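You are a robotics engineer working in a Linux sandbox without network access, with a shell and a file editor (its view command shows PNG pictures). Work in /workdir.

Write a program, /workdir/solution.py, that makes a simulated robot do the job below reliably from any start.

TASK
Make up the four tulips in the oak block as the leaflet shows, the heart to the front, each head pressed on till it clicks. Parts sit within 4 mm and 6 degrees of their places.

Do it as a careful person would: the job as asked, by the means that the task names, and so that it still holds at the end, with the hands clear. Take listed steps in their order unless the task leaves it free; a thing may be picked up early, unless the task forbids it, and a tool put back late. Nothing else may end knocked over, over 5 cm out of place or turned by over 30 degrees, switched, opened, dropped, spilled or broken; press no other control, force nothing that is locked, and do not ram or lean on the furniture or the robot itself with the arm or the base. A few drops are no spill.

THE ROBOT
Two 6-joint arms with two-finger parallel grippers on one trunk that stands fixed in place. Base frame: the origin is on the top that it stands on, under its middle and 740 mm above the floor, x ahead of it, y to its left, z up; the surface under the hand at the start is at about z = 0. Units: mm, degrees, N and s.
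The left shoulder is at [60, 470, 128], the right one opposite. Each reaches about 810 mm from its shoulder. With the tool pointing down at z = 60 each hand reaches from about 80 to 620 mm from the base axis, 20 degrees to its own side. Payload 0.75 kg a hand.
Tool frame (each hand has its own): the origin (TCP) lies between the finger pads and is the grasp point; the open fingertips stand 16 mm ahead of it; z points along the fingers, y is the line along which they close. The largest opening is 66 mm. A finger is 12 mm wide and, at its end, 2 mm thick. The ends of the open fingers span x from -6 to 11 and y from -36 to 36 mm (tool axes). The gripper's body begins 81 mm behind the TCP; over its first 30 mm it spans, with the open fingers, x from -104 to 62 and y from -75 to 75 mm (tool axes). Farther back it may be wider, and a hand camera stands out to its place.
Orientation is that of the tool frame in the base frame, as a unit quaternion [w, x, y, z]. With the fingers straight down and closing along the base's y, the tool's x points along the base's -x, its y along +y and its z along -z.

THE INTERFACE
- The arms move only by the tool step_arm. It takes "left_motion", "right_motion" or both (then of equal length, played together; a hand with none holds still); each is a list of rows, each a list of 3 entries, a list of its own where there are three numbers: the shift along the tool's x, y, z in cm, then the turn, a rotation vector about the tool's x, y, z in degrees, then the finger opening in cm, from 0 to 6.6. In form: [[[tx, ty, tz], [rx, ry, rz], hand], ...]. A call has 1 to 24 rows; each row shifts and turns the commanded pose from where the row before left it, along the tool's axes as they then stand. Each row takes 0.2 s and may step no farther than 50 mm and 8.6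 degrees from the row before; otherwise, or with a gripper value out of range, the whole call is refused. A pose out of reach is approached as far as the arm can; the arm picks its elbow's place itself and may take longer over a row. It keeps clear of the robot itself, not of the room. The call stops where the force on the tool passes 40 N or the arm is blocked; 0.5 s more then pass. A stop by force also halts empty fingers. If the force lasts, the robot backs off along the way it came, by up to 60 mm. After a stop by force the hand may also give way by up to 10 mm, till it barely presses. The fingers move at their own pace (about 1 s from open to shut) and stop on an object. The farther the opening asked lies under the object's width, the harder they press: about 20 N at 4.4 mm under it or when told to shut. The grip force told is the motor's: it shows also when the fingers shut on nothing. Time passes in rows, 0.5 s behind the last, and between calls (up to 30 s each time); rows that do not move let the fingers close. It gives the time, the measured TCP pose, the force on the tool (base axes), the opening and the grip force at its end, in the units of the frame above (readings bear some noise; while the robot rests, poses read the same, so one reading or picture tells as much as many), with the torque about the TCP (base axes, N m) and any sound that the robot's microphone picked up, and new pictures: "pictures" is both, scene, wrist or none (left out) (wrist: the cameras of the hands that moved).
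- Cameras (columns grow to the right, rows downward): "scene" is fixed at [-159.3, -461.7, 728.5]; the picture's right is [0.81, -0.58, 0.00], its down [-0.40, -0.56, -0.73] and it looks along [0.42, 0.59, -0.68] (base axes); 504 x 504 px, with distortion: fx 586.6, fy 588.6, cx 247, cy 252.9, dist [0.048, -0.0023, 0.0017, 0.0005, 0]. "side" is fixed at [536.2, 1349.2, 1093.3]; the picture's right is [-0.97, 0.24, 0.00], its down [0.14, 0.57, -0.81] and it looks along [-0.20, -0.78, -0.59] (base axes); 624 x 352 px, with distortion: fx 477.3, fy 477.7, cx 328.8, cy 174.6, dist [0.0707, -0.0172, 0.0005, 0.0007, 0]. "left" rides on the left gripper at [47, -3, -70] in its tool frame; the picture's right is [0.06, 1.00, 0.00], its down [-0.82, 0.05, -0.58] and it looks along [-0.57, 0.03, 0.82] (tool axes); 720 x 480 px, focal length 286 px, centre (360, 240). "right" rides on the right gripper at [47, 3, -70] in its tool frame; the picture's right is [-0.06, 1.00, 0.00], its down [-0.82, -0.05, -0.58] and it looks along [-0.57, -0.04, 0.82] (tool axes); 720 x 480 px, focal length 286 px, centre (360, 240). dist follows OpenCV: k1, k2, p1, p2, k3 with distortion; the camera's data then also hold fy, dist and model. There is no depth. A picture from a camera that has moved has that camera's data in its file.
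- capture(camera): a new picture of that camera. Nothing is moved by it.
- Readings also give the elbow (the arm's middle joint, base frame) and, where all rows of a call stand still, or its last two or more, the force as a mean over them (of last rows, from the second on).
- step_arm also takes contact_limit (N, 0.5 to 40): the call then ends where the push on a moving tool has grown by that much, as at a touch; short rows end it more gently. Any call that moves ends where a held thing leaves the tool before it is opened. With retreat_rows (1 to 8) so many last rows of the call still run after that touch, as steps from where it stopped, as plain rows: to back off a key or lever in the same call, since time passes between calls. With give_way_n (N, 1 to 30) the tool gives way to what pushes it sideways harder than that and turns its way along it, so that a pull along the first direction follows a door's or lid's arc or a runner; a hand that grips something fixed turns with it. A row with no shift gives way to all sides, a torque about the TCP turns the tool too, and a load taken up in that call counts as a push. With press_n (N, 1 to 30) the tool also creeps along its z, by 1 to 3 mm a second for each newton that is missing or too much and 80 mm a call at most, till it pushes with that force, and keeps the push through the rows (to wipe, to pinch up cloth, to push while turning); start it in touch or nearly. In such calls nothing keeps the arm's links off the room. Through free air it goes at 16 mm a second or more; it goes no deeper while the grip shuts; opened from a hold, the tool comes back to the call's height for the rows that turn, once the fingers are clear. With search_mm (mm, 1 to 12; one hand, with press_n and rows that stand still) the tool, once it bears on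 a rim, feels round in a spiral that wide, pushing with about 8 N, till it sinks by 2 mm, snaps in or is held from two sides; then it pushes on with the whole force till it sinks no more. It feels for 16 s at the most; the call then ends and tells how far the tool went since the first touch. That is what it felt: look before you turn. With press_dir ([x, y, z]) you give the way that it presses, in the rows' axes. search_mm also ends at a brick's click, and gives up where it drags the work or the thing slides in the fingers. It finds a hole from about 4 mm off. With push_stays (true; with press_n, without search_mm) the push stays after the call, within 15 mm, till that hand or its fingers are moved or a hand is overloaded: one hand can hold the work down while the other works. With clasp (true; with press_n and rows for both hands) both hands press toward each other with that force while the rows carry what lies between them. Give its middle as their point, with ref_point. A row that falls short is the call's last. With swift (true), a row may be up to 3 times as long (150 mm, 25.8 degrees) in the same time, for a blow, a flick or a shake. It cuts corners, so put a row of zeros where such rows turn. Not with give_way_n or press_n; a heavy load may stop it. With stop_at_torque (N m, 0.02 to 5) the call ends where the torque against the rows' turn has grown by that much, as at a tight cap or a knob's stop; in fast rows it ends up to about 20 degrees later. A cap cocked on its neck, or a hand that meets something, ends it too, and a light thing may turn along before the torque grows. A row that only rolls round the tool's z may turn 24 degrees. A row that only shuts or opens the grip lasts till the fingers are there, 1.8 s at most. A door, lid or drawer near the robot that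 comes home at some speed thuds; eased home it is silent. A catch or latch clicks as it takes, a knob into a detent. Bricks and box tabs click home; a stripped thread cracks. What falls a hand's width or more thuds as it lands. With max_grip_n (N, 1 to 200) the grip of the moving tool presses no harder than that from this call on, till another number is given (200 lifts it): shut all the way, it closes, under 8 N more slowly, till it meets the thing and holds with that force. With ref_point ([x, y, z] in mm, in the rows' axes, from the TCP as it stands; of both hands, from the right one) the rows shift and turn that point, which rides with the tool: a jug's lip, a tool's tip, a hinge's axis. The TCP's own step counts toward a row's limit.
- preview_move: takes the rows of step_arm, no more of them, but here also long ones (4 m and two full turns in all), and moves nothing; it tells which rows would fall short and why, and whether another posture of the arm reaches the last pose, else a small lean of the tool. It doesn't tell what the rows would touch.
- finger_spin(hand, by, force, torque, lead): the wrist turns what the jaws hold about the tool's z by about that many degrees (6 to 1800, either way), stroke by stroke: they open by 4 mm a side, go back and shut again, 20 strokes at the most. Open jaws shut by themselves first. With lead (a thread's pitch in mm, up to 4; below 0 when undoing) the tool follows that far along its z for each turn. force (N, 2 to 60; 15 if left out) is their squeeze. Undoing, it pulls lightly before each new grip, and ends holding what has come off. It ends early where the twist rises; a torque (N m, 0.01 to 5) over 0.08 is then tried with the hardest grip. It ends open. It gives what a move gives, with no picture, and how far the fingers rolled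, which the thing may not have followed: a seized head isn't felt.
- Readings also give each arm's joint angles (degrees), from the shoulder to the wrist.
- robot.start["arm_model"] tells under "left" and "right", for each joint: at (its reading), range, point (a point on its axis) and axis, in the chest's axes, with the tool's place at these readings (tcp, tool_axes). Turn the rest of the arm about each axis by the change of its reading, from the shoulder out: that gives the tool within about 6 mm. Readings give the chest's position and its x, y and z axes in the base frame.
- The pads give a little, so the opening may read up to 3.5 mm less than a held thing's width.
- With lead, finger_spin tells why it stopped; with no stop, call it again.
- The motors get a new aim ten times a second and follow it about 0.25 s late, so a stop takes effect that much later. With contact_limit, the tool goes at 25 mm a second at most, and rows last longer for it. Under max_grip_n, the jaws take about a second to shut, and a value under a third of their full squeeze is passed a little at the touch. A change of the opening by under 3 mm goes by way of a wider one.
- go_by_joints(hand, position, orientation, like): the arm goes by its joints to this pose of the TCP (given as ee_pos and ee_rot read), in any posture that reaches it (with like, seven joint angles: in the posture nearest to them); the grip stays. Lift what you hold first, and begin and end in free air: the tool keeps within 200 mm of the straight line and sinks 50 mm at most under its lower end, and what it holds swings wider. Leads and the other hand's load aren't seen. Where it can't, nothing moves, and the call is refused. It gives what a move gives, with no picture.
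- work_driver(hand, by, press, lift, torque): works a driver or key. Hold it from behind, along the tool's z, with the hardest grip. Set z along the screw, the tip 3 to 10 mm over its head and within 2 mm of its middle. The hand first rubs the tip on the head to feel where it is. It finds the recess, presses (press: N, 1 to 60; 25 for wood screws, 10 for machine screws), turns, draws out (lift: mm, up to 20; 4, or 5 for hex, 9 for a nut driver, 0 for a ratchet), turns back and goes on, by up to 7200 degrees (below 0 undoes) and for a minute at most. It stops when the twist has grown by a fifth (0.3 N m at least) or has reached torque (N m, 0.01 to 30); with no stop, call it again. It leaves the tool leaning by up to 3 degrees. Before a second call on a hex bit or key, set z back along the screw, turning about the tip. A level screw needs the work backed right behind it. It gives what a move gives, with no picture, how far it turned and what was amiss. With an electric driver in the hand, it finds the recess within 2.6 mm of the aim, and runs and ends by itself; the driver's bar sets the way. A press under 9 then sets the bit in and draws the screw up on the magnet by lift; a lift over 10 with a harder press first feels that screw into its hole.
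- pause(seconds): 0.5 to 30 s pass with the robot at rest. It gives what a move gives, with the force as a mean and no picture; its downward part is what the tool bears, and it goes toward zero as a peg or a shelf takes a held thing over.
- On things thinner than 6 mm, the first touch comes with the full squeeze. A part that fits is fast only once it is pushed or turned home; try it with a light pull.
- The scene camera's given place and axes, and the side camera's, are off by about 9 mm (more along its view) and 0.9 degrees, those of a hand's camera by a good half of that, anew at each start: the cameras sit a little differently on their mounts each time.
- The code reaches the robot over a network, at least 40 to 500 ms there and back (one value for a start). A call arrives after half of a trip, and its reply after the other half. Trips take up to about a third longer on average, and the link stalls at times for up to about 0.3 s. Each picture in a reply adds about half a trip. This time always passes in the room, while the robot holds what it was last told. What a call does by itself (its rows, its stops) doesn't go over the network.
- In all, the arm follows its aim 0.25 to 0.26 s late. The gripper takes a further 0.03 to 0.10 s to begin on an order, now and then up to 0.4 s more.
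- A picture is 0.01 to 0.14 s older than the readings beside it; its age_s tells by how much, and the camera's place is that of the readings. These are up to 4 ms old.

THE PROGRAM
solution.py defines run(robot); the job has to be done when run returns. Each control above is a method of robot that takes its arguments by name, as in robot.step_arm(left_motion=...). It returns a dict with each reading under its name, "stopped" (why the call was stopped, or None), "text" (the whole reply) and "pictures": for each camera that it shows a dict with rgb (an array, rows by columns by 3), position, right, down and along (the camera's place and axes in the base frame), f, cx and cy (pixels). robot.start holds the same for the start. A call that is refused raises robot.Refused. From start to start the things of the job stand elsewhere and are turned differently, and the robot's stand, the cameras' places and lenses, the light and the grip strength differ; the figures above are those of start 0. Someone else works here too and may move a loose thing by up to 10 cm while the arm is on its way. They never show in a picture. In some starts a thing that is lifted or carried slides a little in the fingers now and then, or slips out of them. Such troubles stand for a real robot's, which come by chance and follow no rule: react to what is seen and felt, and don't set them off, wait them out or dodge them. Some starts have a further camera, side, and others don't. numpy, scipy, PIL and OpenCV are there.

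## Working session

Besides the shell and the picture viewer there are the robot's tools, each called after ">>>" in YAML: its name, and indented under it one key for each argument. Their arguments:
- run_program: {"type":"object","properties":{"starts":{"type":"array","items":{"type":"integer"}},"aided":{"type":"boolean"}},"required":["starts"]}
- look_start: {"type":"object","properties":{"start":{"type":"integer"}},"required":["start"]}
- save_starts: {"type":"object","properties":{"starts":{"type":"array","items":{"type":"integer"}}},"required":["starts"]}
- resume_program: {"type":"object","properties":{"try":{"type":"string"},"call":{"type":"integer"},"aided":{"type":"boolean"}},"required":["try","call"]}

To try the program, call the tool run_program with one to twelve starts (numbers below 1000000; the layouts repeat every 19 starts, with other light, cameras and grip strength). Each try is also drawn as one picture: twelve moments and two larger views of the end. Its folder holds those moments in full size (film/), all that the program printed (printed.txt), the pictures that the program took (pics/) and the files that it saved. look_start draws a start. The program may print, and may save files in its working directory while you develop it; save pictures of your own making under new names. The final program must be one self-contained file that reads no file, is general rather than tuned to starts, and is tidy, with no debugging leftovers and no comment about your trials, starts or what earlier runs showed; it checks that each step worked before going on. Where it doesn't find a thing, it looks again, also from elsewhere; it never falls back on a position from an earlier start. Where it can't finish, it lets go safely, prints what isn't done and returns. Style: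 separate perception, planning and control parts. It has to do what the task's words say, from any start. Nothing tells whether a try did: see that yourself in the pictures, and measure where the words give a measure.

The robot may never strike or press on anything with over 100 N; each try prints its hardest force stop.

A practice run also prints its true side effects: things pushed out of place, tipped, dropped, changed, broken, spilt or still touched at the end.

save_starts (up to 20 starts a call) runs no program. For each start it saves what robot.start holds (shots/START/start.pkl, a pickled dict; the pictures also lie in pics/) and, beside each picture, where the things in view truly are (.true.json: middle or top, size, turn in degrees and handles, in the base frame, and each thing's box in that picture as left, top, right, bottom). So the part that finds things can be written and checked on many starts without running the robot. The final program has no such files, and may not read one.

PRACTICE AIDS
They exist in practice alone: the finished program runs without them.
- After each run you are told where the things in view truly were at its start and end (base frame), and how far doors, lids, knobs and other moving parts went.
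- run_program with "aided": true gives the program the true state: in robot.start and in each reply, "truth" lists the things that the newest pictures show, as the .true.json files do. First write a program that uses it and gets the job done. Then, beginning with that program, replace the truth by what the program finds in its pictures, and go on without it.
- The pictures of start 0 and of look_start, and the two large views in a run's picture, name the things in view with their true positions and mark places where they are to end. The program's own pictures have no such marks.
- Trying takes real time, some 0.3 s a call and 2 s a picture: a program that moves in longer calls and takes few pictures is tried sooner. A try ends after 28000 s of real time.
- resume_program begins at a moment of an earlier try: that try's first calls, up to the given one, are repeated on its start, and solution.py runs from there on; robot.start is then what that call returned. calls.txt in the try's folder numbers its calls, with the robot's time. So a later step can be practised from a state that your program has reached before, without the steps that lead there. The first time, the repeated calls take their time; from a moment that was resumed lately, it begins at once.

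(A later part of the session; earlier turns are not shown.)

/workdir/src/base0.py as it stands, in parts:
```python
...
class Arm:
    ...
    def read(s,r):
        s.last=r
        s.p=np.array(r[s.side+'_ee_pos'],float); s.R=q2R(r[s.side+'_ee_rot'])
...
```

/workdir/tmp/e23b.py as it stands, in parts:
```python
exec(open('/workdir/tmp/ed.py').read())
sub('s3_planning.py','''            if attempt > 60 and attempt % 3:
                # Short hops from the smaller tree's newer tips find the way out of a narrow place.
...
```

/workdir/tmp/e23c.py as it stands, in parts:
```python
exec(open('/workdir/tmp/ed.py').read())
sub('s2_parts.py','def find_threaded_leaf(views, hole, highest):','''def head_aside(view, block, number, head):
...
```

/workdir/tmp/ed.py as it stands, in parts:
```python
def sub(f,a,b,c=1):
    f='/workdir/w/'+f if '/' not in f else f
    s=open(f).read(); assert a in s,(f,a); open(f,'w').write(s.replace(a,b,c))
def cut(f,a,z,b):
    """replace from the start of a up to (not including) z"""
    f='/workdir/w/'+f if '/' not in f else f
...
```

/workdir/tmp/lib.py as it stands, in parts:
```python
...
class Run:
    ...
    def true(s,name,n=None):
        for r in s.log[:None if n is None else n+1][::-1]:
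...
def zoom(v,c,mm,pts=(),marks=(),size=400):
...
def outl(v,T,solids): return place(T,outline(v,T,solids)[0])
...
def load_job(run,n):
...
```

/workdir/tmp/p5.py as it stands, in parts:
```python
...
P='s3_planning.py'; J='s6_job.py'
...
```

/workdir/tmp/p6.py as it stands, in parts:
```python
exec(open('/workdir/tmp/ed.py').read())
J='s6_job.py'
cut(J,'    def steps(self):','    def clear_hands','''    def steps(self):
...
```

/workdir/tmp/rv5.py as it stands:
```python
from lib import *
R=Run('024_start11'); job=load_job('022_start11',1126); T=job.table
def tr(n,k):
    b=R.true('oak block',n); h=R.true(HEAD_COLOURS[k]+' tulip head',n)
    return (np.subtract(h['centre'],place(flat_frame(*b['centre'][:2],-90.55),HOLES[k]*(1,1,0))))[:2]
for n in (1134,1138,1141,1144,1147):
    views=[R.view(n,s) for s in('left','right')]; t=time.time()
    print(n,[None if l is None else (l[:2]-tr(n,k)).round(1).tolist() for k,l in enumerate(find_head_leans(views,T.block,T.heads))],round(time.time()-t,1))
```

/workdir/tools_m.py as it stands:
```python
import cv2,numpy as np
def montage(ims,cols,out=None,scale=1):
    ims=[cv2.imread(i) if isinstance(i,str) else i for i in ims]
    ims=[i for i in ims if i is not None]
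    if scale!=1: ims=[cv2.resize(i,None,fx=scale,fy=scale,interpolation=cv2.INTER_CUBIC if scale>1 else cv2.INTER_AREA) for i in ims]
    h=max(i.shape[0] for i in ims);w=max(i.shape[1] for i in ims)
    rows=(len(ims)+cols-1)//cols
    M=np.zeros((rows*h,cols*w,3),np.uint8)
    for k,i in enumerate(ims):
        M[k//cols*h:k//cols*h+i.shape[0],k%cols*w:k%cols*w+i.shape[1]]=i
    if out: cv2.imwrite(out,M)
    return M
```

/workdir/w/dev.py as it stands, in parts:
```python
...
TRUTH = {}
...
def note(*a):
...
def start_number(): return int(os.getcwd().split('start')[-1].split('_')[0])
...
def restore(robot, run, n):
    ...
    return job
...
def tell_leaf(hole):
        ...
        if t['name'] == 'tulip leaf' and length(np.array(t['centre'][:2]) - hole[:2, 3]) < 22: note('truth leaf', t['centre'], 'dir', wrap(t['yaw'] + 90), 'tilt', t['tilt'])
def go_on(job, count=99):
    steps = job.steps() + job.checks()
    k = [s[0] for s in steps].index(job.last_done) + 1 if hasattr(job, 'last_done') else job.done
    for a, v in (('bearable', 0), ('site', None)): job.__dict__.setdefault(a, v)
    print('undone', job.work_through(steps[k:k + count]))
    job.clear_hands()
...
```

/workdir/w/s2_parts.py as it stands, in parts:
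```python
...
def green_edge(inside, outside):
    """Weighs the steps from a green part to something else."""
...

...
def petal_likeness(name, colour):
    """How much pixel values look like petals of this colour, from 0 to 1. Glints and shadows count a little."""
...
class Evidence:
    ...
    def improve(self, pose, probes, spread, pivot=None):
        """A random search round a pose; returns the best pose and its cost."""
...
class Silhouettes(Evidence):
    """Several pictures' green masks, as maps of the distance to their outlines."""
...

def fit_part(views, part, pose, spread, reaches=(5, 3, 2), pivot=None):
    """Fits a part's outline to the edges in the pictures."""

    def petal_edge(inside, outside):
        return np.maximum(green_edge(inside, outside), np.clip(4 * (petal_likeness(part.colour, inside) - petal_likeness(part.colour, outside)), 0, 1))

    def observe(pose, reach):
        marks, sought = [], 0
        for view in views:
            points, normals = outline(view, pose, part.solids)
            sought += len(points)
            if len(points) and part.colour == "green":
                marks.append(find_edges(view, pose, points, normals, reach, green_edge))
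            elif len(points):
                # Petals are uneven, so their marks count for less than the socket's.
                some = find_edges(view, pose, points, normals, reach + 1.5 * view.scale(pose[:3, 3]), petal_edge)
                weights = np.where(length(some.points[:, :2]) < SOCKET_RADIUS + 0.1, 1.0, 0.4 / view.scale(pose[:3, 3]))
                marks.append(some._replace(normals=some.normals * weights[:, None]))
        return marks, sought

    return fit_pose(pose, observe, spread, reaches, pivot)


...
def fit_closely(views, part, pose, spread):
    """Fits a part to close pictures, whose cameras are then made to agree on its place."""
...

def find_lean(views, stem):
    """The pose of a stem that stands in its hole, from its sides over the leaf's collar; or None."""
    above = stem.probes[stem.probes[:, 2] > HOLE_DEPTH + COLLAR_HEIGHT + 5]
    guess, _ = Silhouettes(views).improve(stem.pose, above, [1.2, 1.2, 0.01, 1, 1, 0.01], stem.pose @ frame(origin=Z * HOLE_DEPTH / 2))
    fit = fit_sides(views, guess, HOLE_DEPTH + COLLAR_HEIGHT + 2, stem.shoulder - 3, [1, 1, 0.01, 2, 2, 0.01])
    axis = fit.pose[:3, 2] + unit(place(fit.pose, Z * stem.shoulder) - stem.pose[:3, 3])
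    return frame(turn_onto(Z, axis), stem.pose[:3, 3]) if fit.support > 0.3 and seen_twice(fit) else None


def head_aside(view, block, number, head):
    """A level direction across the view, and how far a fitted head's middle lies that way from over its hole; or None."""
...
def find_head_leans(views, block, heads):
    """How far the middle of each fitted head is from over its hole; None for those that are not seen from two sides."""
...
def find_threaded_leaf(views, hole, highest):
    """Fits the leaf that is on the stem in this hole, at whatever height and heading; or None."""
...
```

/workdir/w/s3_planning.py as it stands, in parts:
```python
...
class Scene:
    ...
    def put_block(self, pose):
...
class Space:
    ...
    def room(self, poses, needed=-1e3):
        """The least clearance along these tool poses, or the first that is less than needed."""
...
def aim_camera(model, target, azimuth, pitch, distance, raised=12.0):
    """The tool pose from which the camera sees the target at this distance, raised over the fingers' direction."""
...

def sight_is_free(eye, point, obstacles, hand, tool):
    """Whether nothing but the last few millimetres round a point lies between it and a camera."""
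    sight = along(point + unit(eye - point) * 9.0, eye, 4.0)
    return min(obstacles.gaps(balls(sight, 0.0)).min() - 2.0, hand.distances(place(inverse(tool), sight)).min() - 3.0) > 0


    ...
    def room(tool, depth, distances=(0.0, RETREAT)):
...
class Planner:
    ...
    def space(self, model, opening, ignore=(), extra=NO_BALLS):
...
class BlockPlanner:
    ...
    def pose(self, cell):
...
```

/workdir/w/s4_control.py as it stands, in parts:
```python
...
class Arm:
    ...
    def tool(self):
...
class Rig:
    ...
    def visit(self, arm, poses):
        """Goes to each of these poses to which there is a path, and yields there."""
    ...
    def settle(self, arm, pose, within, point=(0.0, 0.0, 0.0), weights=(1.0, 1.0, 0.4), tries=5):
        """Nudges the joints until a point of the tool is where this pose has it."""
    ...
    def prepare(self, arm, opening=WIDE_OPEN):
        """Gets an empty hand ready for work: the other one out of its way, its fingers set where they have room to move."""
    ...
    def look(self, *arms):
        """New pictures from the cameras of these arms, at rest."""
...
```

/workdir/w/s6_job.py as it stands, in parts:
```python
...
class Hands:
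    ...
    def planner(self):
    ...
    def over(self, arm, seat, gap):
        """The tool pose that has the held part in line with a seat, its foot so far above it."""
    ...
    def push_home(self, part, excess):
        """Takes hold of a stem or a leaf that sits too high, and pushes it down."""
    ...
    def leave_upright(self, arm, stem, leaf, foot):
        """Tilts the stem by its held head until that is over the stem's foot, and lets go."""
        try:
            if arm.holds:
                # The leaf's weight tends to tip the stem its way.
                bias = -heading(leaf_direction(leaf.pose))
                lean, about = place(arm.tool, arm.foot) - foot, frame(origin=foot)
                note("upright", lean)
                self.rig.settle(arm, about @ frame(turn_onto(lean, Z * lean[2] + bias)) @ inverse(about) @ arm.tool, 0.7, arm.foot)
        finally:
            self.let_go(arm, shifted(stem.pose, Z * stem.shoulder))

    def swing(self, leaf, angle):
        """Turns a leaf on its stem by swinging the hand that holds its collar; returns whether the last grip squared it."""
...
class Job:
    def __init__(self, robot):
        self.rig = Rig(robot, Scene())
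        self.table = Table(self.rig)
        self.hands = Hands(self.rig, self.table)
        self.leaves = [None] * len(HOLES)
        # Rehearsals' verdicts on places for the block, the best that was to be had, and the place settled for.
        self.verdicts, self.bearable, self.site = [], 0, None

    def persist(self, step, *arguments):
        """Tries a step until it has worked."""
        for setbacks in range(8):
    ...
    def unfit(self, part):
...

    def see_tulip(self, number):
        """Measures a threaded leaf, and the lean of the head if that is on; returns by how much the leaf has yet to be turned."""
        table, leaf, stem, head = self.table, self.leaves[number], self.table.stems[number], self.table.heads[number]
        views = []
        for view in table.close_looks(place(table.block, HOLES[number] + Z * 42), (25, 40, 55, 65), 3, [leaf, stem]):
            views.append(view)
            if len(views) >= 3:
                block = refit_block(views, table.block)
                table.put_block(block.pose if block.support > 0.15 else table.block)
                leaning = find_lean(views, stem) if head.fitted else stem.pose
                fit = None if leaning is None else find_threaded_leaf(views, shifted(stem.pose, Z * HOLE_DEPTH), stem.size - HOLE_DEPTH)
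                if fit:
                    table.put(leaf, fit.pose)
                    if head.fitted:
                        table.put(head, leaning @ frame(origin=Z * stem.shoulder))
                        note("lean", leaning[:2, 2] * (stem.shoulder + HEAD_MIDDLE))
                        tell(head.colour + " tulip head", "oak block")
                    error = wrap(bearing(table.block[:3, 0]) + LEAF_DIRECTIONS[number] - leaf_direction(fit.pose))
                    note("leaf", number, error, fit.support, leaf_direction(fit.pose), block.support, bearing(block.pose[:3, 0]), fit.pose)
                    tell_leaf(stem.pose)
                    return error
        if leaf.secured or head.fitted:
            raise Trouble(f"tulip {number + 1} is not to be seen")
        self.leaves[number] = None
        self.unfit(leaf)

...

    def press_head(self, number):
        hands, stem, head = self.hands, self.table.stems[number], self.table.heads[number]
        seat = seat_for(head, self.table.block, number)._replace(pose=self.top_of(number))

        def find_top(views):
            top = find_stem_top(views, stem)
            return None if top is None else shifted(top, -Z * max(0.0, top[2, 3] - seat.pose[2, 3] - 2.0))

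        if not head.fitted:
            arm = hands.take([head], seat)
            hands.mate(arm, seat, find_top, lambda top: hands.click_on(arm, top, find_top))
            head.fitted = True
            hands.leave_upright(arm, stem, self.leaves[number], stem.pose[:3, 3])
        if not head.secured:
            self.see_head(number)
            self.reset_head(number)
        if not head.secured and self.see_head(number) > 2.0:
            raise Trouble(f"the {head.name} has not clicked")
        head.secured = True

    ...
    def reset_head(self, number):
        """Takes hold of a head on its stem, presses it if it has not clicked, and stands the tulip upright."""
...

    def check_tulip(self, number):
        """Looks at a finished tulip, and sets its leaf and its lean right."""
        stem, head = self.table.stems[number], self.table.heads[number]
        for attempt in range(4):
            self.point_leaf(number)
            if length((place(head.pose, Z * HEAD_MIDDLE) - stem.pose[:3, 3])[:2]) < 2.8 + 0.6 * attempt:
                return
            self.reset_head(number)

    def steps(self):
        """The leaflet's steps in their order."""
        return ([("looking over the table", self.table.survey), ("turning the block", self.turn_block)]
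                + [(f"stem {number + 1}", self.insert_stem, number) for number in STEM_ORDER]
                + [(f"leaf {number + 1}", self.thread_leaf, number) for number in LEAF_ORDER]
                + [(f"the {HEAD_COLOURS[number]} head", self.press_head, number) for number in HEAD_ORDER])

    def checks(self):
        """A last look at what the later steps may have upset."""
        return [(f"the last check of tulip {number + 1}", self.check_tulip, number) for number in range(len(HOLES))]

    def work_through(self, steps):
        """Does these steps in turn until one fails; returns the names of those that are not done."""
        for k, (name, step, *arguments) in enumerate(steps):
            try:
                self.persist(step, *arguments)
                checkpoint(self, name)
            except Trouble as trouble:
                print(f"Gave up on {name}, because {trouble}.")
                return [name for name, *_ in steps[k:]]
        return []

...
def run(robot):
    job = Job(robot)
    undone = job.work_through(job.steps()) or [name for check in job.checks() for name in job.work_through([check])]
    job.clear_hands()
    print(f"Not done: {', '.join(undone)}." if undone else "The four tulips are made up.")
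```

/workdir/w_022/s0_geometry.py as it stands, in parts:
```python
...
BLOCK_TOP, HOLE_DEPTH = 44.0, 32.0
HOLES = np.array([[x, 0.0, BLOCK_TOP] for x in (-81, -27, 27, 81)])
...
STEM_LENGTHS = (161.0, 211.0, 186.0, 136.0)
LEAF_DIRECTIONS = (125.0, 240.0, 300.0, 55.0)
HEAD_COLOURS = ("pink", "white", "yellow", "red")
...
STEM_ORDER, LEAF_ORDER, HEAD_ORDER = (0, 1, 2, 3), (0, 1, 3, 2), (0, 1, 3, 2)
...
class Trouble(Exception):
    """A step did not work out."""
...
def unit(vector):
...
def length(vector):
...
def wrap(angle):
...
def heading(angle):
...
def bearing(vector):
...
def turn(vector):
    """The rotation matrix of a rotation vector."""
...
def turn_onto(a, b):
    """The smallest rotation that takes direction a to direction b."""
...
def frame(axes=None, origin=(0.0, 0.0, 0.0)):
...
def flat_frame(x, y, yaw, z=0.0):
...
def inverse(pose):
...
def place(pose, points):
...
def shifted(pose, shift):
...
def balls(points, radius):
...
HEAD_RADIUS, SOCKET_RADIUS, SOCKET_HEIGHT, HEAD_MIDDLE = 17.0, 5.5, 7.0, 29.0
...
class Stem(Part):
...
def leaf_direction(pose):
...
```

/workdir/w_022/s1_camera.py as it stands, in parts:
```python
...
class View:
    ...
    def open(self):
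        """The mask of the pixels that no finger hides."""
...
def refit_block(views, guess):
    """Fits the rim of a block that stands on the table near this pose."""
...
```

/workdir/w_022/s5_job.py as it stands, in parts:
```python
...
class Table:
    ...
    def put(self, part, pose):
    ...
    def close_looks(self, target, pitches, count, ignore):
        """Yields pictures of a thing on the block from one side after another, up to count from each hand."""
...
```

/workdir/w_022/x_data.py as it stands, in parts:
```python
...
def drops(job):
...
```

```bash
cd /workdir; ls runs | tail -3; grep -n "def head_aside" -A14 w/s2_parts.py; cd tmp; cat > rv6.py <<'E'
from lib import *
R=Run('024_start11'); job=load_job('022_start11',1126); T=job.table; ims=[]
for n in (1134,1138,1141,1144,1147):
  row=[]
  for s in ('left','right'):
    view=R.view(n,s); block=refit_block([view],T.block).pose; number=1; head=T.heads[1]
    stem = Stem(STEM_LENGTHS[number])
    upright = frame(origin=place(block, HOLES[number]) + Z * (stem.shoulder - HOLE_DEPTH))
    middle = place(upright, Z * HEAD_MIDDLE)
    pivot, across = frame(turn_onto(Z, middle - view.eye), upright[:3, 3]), unit(np.cross(Z, middle - view.eye))
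    neck = np.vstack([stem.probes[-2:] - (0.0, 0.0, stem.shoulder, 0.0), balls([Z * 2.5] * 2, SOCKET_RADIUS - 1.0)])
    by_neck, c = Silhouettes([view]).improve(upright, neck, [0.1, 0.1, 0.1, 4, 4, 0.01], pivot)
    f=fit_part([view], head, by_neck, [0.1, 0.1, 2, 3, 3, 0.05], (4,3,2), pivot)
    print(n,s,round(c,2),(by_neck[:3,3]-upright[:3,3]).round(1),round((by_neck[:3,3]-upright[:3,3])@across,1),round(f.support,2),round((place(f.pose,Z*HEAD_MIDDLE)-middle)@across,1),'true',round(np.array([-7.3,-1,0])@across,1))
    row.append(zoom(view,middle-Z*15,55,[outl(view,by_neck,head.solids)],f.marks,300))
  ims.append(np.vstack(row))
cv2.imwrite('o.png',np.hstack(ims))
E
python3 rv6.py
```

```text
022_start8
023_start11
024_start11
608:def head_aside(view, block, number, head):
609-    """A level direction across the view, and how far a fitted head's middle lies that way from over its hole; or None."""
610-    stem = Stem(STEM_LENGTHS[number])
611-    upright = frame(origin=place(block, HOLES[number]) + Z * (stem.shoulder - HOLE_DEPTH))
612-    middle = place(upright, Z * HEAD_MIDDLE)
613-    pivot, across = frame(turn_onto(Z, middle - view.eye), upright[:3, 3]), unit(np.cross(Z, middle - view.eye))
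614-    neck = np.vstack([stem.probes[-2:] - (0.0, 0.0, stem.shoulder, 0.0), balls([Z * 2.5] * 2, SOCKET_RADIUS - 1.0)])
615-    by_neck, _ = Silhouettes([view]).improve(upright, neck, [0.1, 0.1, 0.1, 4, 4, 0.01], pivot)
616-    fit = max((fit_part([view], head, guess, [0.1, 0.1, 2, 3, 3, 0.05], reaches, pivot)
617-               for guess, reaches in ((upright, (12, 7, 4, 2)), (by_neck, (4, 3, 2)))), key=lambda fit: fit.support)
618-    return (across, (place(fit.pose, Z * HEAD_MIDDLE) - middle) @ across) if fit.support > 0.3 else None
619-
620-
621-def find_head_leans(views, block, heads):
622-    """How far the middle of each fitted head is from over its hole; None for those that are not seen from two sides."""
1134 left 0.74 [-0.2 -0.7 -0.7] -0.7 0.44 -1.6 true -2.6
1134 right 0.24 [-1.2  2.4 -0.9] 2.7 0.76 2.9 true 2.2
1138 left 1.05 [-1.6 -2.4  0.2] -2.9 0.15 -3.5 true -4.9
1138 right 0.26 [-3.5  3.6 -0.1] 5.0 0.75 4.9 true 4.3
1141 left 1.37 [-2.3 -2.7 -1.6] -3.5 0.27 -6.5 true -4.8
1141 right 0.19 [-3.2  2.2 -3.1] 3.8 0.54 3.5 true 4.4
1144 left 1.16 [-3.  -2.6  0.7] -4.0 0.56 -8.0 true -6.3
1144 right 0.38 [-3.9  2.2 -1.8] 4.5 0.77 6.4 true 5.7
1147 left 0.74 [-1.6 -2.4  1.7] -2.9 0.18 -2.7 true -4.3
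1147 right 0.56 [-3.7  4.5 -0.1] 5.8 0.75 5.3 true 3.9
```

View /workdir/tmp/o.png

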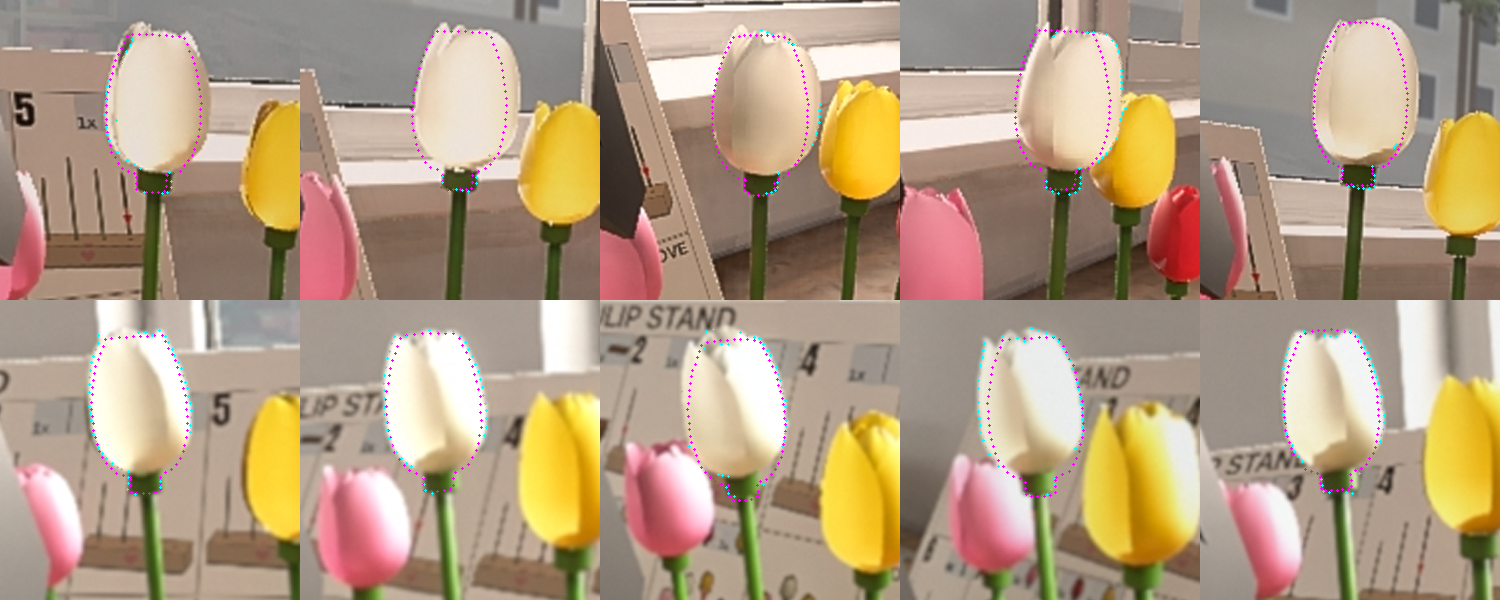

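```bash
cd /workdir; cat > tmp/e23d.py <<'E'
exec(open('/workdir/tmp/ed.py').read())
sub('s2_parts.py','''def fit_part(views, part, pose, spread, reaches=(5, 3, 2), pivot=None):
    """Fits a part's outline to the edges in the pictures."""

    def petal_edge(inside, outside):
        return np.maximum(green_edge(inside, outside), np.clip(4 * (petal_likeness(part.colour, inside) - petal_likeness(part.colour, outside)), 0, 1))
''','''def fit_part(views, part, pose, spread, reaches=(5, 3, 2), pivot=None, any_edge=0.0):
    """Fits a part's outline to the edges in the pictures. any_edge is the weight of those that don't look like a head's."""

    def petal_edge(inside, outside):
        step = petal_likeness(part.colour, inside) - petal_likeness(part.colour, outside)
        return np.maximum(green_edge(inside, outside), np.clip(4 * step, any_edge, 1))
''')
cut('s2_parts.py','    fit = max((fit_part([view], head, guess, [0.1, 0.1, 2, 3, 3, 0.05], reaches, pivot)','    return (across,','''    fit = fit_part([view], head, upright, [0.1, 0.1, 2, 3, 3, 0.05], (12, 7, 4, 2), pivot)
    if fit.support < 0.7:
        # White petals may hardly show against what is behind them, but the green neck does.
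        neck = np.vstack([stem.probes[-2:] - (0.0, 0.0, stem.shoulder, 0.0), balls([Z * 2.5] * 2, SOCKET_RADIUS - 1.0)])
        guess, _ = Silhouettes([view]).improve(upright, neck, [0.1, 0.1, 0.1, 4, 4, 0.01], pivot)
        guess[:3, :3] = turn_onto(Z, guess[:3, 3] - upright[:3, 3] + Z * stem.shoulder / 1.5)
        pivot = shifted(pivot, guess[:3, 3] - upright[:3, 3])
        fit = max(fit, fit_part([view], head, guess, [0.1, 0.1, 2, 1, 1, 0.05], (3, 2, 2), pivot, 0.4), key=lambda fit: fit.support)
''')
cut('s2_parts.py','    neck = np.vstack([stem.probes[-2:] - (0.0, 0.0, stem.shoulder, 0.0), balls([Z * 2.5] * 2, SOCKET_RADIUS - 1.0)])\n    by_neck','    fit = fit_part([view], head, upright','')
E
python3 tmp/e23d.py; sed -n '/^def head_aside/,/^def find_head_leans/p' w/s2_parts.py; cd tmp; python3 rv5.py
```

```text
def head_aside(view, block, number, head):
    """A level direction across the view, and how far a fitted head's middle lies that way from over its hole; or None."""
    stem = Stem(STEM_LENGTHS[number])
    upright = frame(origin=place(block, HOLES[number]) + Z * (stem.shoulder - HOLE_DEPTH))
    middle = place(upright, Z * HEAD_MIDDLE)
    pivot, across = frame(turn_onto(Z, middle - view.eye), upright[:3, 3]), unit(np.cross(Z, middle - view.eye))
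    fit = fit_part([view], head, upright, [0.1, 0.1, 2, 3, 3, 0.05], (12, 7, 4, 2), pivot)
    if fit.support < 0.7:
        # White petals may hardly show against what is behind them, but the green neck does.
        neck = np.vstack([stem.probes[-2:] - (0.0, 0.0, stem.shoulder, 0.0), balls([Z * 2.5] * 2, SOCKET_RADIUS - 1.0)])
        guess, _ = Silhouettes([view]).improve(upright, neck, [0.1, 0.1, 0.1, 4, 4, 0.01], pivot)
        guess[:3, :3] = turn_onto(Z, guess[:3, 3] - upright[:3, 3] + Z * stem.shoulder / 1.5)
        pivot = shifted(pivot, guess[:3, 3] - upright[:3, 3])
        fit = max(fit, fit_part([view], head, guess, [0.1, 0.1, 2, 1, 1, 0.05], (3, 2, 2), pivot, 0.4), key=lambda fit: fit.support)
    return (across, (place(fit.pose, Z * HEAD_MIDDLE) - middle) @ across) if fit.support > 0.3 else None


def find_head_leans(views, block, heads):
1134 [None, None, None, None] 0.2
1138 [[1.3, 0.1], [0.5, 1.1], [-1.4, 0.5], [-1.3, 0.8]] 0.3
1141 [[0.6, -0.2], [0.2, 0.6], [-1.0, 0.3], [-0.7, 0.8]] 0.3
1144 [[-0.0, 0.7], [-0.1, 0.9], [-1.4, 0.6], [-1.4, 1.2]] 0.3
1147 [[1.1, -0.2], [0.2, 1.8], [-3.0, 1.4], [-3.2, 3.2]] 0.3
```

```bash
cd /workdir/tmp; cat > rv7.py <<'E'
from lib import *
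R=Run('024_start11'); job=load_job('022_start11',1126); T=job.table
def terr(n,k):
    b=R.true('oak block',n); hole=place(flat_frame(*b['centre'][:2],b['yaw']),HOLES[k])
    for r in R.log[n::-1]:
        L=[t for t in r.get('truth') or [] if t['name']=='tulip leaf' and length((t['centre']-hole)[:2])<22]
        if L: return wrap(L[0]['yaw']+90)
print([terr(1141,k) for k in range(4)],[round(leaf_direction(l.pose),1) for l in job.leaves])
for ns in ((1138,),(1141,),(1144,),(1147,),(1134,1141),(1134,1144),(1141,1144),(1138,1141)):
  for off in (0,7):
    out=[]; t=time.time()
    for k in range(4):
        views=[R.view(n,s) for n in ns for s in('left','right')]
        g=flat_frame(*job.leaves[k].pose[:2,3],0,BLOCK_TOP); g=frame(turn(Z*off))[:3,:3]; P=job.leaves[k].pose.copy(); P[:3,:3]=g@P[:3,:3]
        f=fit_closely(views,job.leaves[k],P,[1.5,1.5,8,1.5,1.5,1.5])
        out.append('%5.1f s%.2f'%(wrap(leaf_direction(f.pose)-terr(ns[0],k)),f.support))
    print(ns,off,' | '.join(out),round(time.time()-t,1))
E
python3 rv7.py
```

```text
[33.0, 154.0, -154.0, -33.0] [32.0, 152.2, -150.3, -38.3]
(1138,) 0  -1.7 s0.60 |  -1.9 s0.52 |  -0.1 s0.56 |  -0.9 s0.68 0.7
(1138,) 7  -1.8 s0.60 |  -2.1 s0.53 |   0.4 s0.55 |  -0.9 s0.68 0.6
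(1141,) 0  -1.5 s0.57 |   0.0 s0.36 |   1.6 s0.49 |  -1.2 s0.68 0.7
(1141,) 7  -1.1 s0.59 |  -0.2 s0.35 |   2.6 s0.48 |  -1.2 s0.68 0.6
(1144,) 0  -0.0 s0.68 |  -1.0 s0.50 |   0.3 s0.63 |  -2.2 s0.80 0.6
(1144,) 7  -0.1 s0.68 |  -0.8 s0.48 |   0.3 s0.63 |  -2.2 s0.79 0.6
(1147,) 0  -1.4 s0.63 |  -0.3 s0.54 |   0.4 s0.70 |  -0.2 s0.66 0.6
(1147,) 7  -1.4 s0.63 |  -0.3 s0.53 |   0.3 s0.70 |   6.4 s0.62 0.6
(1134, 1141) 0  -2.2 s0.65 |   2.3 s0.50 |   0.3 s0.59 |  -0.3 s0.67 1.2
(1134, 1141) 7  -2.1 s0.66 |   1.9 s0.49 |   0.5 s0.58 |  -0.3 s0.67 1.1
(1134, 1144) 0  -0.6 s0.67 |   1.3 s0.56 |  -0.1 s0.63 |  -1.5 s0.72 1.1
(1134, 1144) 7  -0.5 s0.67 |   1.2 s0.55 |  -0.1 s0.63 |  -1.5 s0.73 1.2
(1141, 1144) 0  -0.5 s0.63 |  -0.7 s0.42 |   0.6 s0.58 |  -2.0 s0.74 1.2
(1141, 1144) 7  -0.6 s0.62 |  -0.6 s0.42 |   0.7 s0.57 |  -1.9 s0.74 1.3
(1138, 1141) 0  -1.5 s0.60 |  -1.1 s0.44 |   1.6 s0.52 |  -1.2 s0.68 1.2
(1138, 1141) 7  -1.5 s0.61 |  -1.0 s0.42 |   1.3 s0.54 |  -1.1 s0.68 1.1
```

```bash
cd /workdir; cat > tmp/e23e.py <<'E'
exec(open('/workdir/tmp/ed.py').read())
cut('s2_parts.py','def find_lean(views, stem):','def head_aside(','')
sub('s3_planning.py','def sight_is_free(','''def row_views(space, block, whim):
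    """Tool poses, the best first, from which a hand sees the whole row of tulips aslant, from its own side."""
    ways = sorted(itertools.product((37, 43, 49, 55), (30, 36, 42), (260, 285)),
                  key=lambda way: abs(way[0] - 44) / 6 + abs(way[1] - 36) / 6 + way[2] / 50 + whim())
    poses = (aim_camera(space.model, place(block, Z * 150), azimuth * space.model.mirror, pitch, distance, 20.0) for azimuth, pitch, distance in ways)
    return [pose for pose in poses if space.room([pose]) > 18]


def sight_is_free(''')
s=open('/workdir/w/s5_job.py').read().rstrip('\n')
s+='''

    def row_looks(self, whim):
        """One picture of the whole row of tulips from each hand."""
        rig, views = self.rig, []
        for arm in sorted(rig.arms, key=lambda arm: length(arm.tool[:3, 3] - self.block[:3, 3])):
            rig.prepare(arm)
            views += [rig.look(arm) for _ in itertools.islice(rig.visit(arm, row_views(rig.space(arm), self.block, whim)), 1)]
        return views

    def see_block_again(self, views):
        fit = refit_block(views, self.block)
        if fit.support > 0.15:
            self.put_block(fit.pose)
'''
open('/workdir/w/s5_job.py','w').write(s)
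cut('s6_job.py','    def see_tulip(self, number):','    def press_head(','''    def leaf_error(self, number):
        """By how much a threaded leaf has yet to be turned."""
        return wrap(bearing(self.table.block[:3, 0]) + LEAF_DIRECTIONS[number] - leaf_direction(self.leaves[number].pose))

    def see_leaf(self, number):
        """Measures a threaded leaf from close by."""
        table, leaf, stem = self.table, self.leaves[number], self.table.stems[number]
        views = []
        for view in table.close_looks(place(table.block, HOLES[number] + Z * 42), (25, 40, 55, 65), 3, [leaf, stem]):
            views.append(view)
            if len(views) >= 3:
                table.see_block_again(views)
                fit = find_threaded_leaf(views, shifted(stem.pose, Z * HOLE_DEPTH), stem.size - HOLE_DEPTH)
                if fit:
                    table.put(leaf, fit.pose)
                    note("leaf", number, self.leaf_error(number), fit.support, leaf_direction(fit.pose), bearing(table.block[:3, 0]), fit.pose)
                    tell_leaf(stem.pose)
                    return
        if leaf.secured or table.heads[number].fitted:
            raise Trouble(f"leaf {number + 1} is not to be seen")
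        self.leaves[number] = None
        self.unfit(leaf)

    def point_leaf(self, number, within=3.0):
        leaf, trim, squared = self.leaves[number], 0.0, False
        for attempt in range(8):
            self.see_leaf(number)
            error = self.leaf_error(number)
            if leaf.pose[2, 3] > BLOCK_TOP + 3.5:
                self.hands.push_home(leaf, leaf.pose[2, 3] - BLOCK_TOP)
            elif abs(error) < within + 0.3 * attempt and (leaf.secured or attempt > 1):
                leaf.secured = True
                return
            else:
                # Where the pictures and the fingers' squaring disagree a little, the leaf is set between the two.
                trim = trim + error / 2 if squared and abs(error) < 6.0 else 0.0
                leaf.secured = squared = self.hands.swing(leaf, error + trim)
        raise Trouble(f"leaf {number + 1} could not be pointed the right way")

''')
cut('s6_job.py','    def check_tulip(self, number):','    def steps(self):','''    def see_tulips(self):
        """Measures all heads and leaves at once; returns how far each head is from over its hole, and each leaf's error."""
        table = self.table
        views = table.row_looks(self.hands.planner.whim)
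        leans, errors = find_head_leans(views, table.block, table.heads), []
        if any(lean is None for lean in leans):
            raise Trouble("not all of the heads are to be seen")
        table.see_block_again(views)
        for number, (stem, leaf, head, lean) in enumerate(zip(table.stems, self.leaves, table.heads, leans)):
            leaning = frame(turn_onto(Z, lean + Z * (stem.shoulder + HEAD_MIDDLE)), stem.pose[:3, 3])
            table.put(head, leaning @ frame(origin=Z * stem.shoulder))
            fit = fit_closely(list(map(copy.copy, views)), leaf, leaf.pose, [1.5, 1.5, 8, 1.5, 1.5, 1.5])
            if fit.support > 0.3:
                table.put(leaf, fit.pose)
            errors.append(self.leaf_error(number) if fit.support > 0.3 else 5.0)
            note("tulip", number, lean[:2], errors[-1], fit.support)
            tell_tulip(number)
        return leans, errors

    def set_tulips_right(self):
        """Corrects leaves that the heads' fitting has turned and tulips that lean, until one look finds nothing amiss."""
        while self.rounds < 14:
            leans, errors = self.see_tulips()
            most_lean, most_error = 2.6 + 0.1 * self.rounds, 3.2 + 0.2 * self.rounds
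            self.rounds += 1
            if max(map(abs, errors)) > most_error:
                for number in np.flatnonzero(np.abs(errors) > most_error):
                    self.point_leaf(number, 2.3)
            elif max(map(length, leans)) > most_lean:
                for number in np.argsort(STEM_LENGTHS):
                    # While the others are seen to, a tulip sinks a little farther toward its leaf.
                    later = leans[number] + 1.2 * heading(leaf_direction(self.leaves[number].pose))
                    if max(length(leans[number]), length(later)) > most_lean:
                        self.reset_head(number)
            else:
                return
        raise Trouble("they would not all stay as they were set")

''')
cut('s6_job.py','''                + [(f"the {HEAD_COLOURS[number]} head", self.press_head, number) for number in HEAD_ORDER])''','    def work_through(','''                + [(f"the {HEAD_COLOURS[number]} head", self.press_head, number) for number in HEAD_ORDER]
                + [("setting the tulips right", self.set_tulips_right)])

''')
sub('s6_job.py','''    undone = job.work_through(job.steps()) or [name for check in job.checks() for name in job.work_through([check])]''','''    undone = job.work_through(job.steps())''')
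sub('s6_job.py','''        self.verdicts, self.bearable, self.site = [], 0, None
''','''        self.verdicts, self.bearable, self.site = [], 0, None
        # How often the finished tulips have been looked over.
        self.rounds = 0
''')
sub('s6_job.py','''                self.rig.settle(arm, about @ frame(turn_onto(lean, Z * lean[2] + bias)) @ inverse(about) @ arm.tool, 0.7, arm.foot)
''','''                upright = about @ frame(turn_onto(lean, Z * lean[2] + bias)) @ inverse(about) @ arm.tool
                # A stem that is let go off the floor of its hole would topple as it drops.
                self.rig.settle(arm, shifted(upright, -Z * 0.5), 0.8, arm.foot, (1.0, 1.0, 1.0))
''')
sub('dev.py','steps = job.steps() + job.checks()','steps = job.steps()')
sub('dev.py',"(('bearable', 0), ('site', None))","(('bearable', 0), ('site', None), ('rounds', 0))")
sub('dev.py','def go_on(','''def tell_tulip(k):
    if 'oak block' not in TRUTH or HEAD_COLOURS[k] + ' tulip head' not in TRUTH: return
    b, h = TRUTH['oak block'][-1][1], TRUTH[HEAD_COLOURS[k] + ' tulip head'][-1][1]
    hole = place(flat_frame(*b['centre'][:2], b['yaw']), HOLES[k])
    L = [t for n, t in TRUTH['tulip leaf'][-12:] if length((t['centre'] - hole)[:2]) < 22]
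    note('  true', k, (h['centre'] - hole)[:2], L and wrap(b['yaw'] + LEAF_DIRECTIONS[k] - L[-1]['yaw'] - 90))
def go_on(''')
E
python3 tmp/e23e.py; cat > w/x_go.py <<'E'


def experiment(robot):
    run_, n = {11: ('022_start11', 1126), 10: ('022_start10', 223)}[start_number()]
    go_on(restore(robot, run_, n))
E
./build.sh x_go.py; grep -n "see_tulip\b\|find_lean\|checks()" w/*.py
```

```text
w/x_lean.py:13:        job.see_tulip(k)
```

>>> resume_program:
  try: "022_start11"
  call: 1126
  aided: true

```text
start 11: the program ran to its end; ended at 3997 s after 410 calls; force stops 0; side effects: none; picture: runs/025_start11/film.png
truly, at the start (base frame, mm): oak block middle [312.0, 71.0, 22.0], turned -178.0 degrees; short stem middle [283.0, 179.0, 21.0], turned -73.0 degrees; tulip leaf middle [294.0, -64.0, 51.0], turned -67.0 degrees; longest stem middle [261.0, 255.0, 21.0], turned -73.0 degrees; tulip leaf middle [321.0, -125.0, 51.0], turned -67.0 degrees; long stem middle [249.0, 294.0, 21.0], turned -73.0 degrees; tulip leaf middle [355.0, -38.0, 51.0], turned -67.0 degrees; shortest stem middle [272.0, 217.0, 21.0], turned -73.0 degrees; tulip leaf middle [381.0, -98.0, 51.0], turned -67.0 degrees; pink tulip head middle [187.0, -182.0, 39.0], turned 114.0 degrees; white tulip head middle [221.0, -95.0, 39.0], turned 114.0 degrees; yellow tulip head middle [161.0, -122.0, 39.0], turned 114.0 degrees; red tulip head middle [248.0, -156.0, 39.0], turned 114.0 degrees; peg board middle [265.0, -112.0, 13.0], turned -66.0 degrees; stem rest middle [263.0, 236.0, 12.0], turned -73.0 degrees; leaflet middle [597.0, 206.0, 133.0], turned -84.0 degrees
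truly, at the end (base frame, mm): oak block middle [453.0, 19.0, 22.0], turned -91.0 degrees; short stem middle [454.0, 100.0, 93.0], turned -33.0 degrees; tulip leaf middle [466.0, 107.0, 85.0], turned -55.0 degrees; longest stem middle [453.0, 45.0, 118.0], turned -72.0 degrees; tulip leaf middle [463.0, -72.0, 84.0], turned -126.0 degrees; long stem middle [453.0, -7.0, 105.0], turned 100.0 degrees; tulip leaf middle [442.0, 54.0, 85.0], turned 56.0 degrees; shortest stem middle [453.0, -63.0, 80.0], turned 17.0 degrees; tulip leaf middle [441.0, -14.0, 85.0], turned 119.0 degrees; pink tulip head middle [454.0, 100.0, 195.0], turned 170.0 degrees; white tulip head middle [452.0, 46.0, 246.0], turned -56.0 degrees; yellow tulip head middle [454.0, -8.0, 221.0], turned 37.0 degrees; red tulip head middle [453.0, -65.0, 171.0], turned -72.0 degrees; folded pink t-shirt middle [315.0, -420.0, 30.0], turned -89.0 degrees; folded pink t-shirt middle [323.0, -417.0, 10.0], turned -91.0 degrees; stem rest middle [263.0, 235.0, 12.0], turned -73.0 degrees
Gave up on setting the tulips right, because they would not all stay as they were set.
undone ['setting the tulips right']
```

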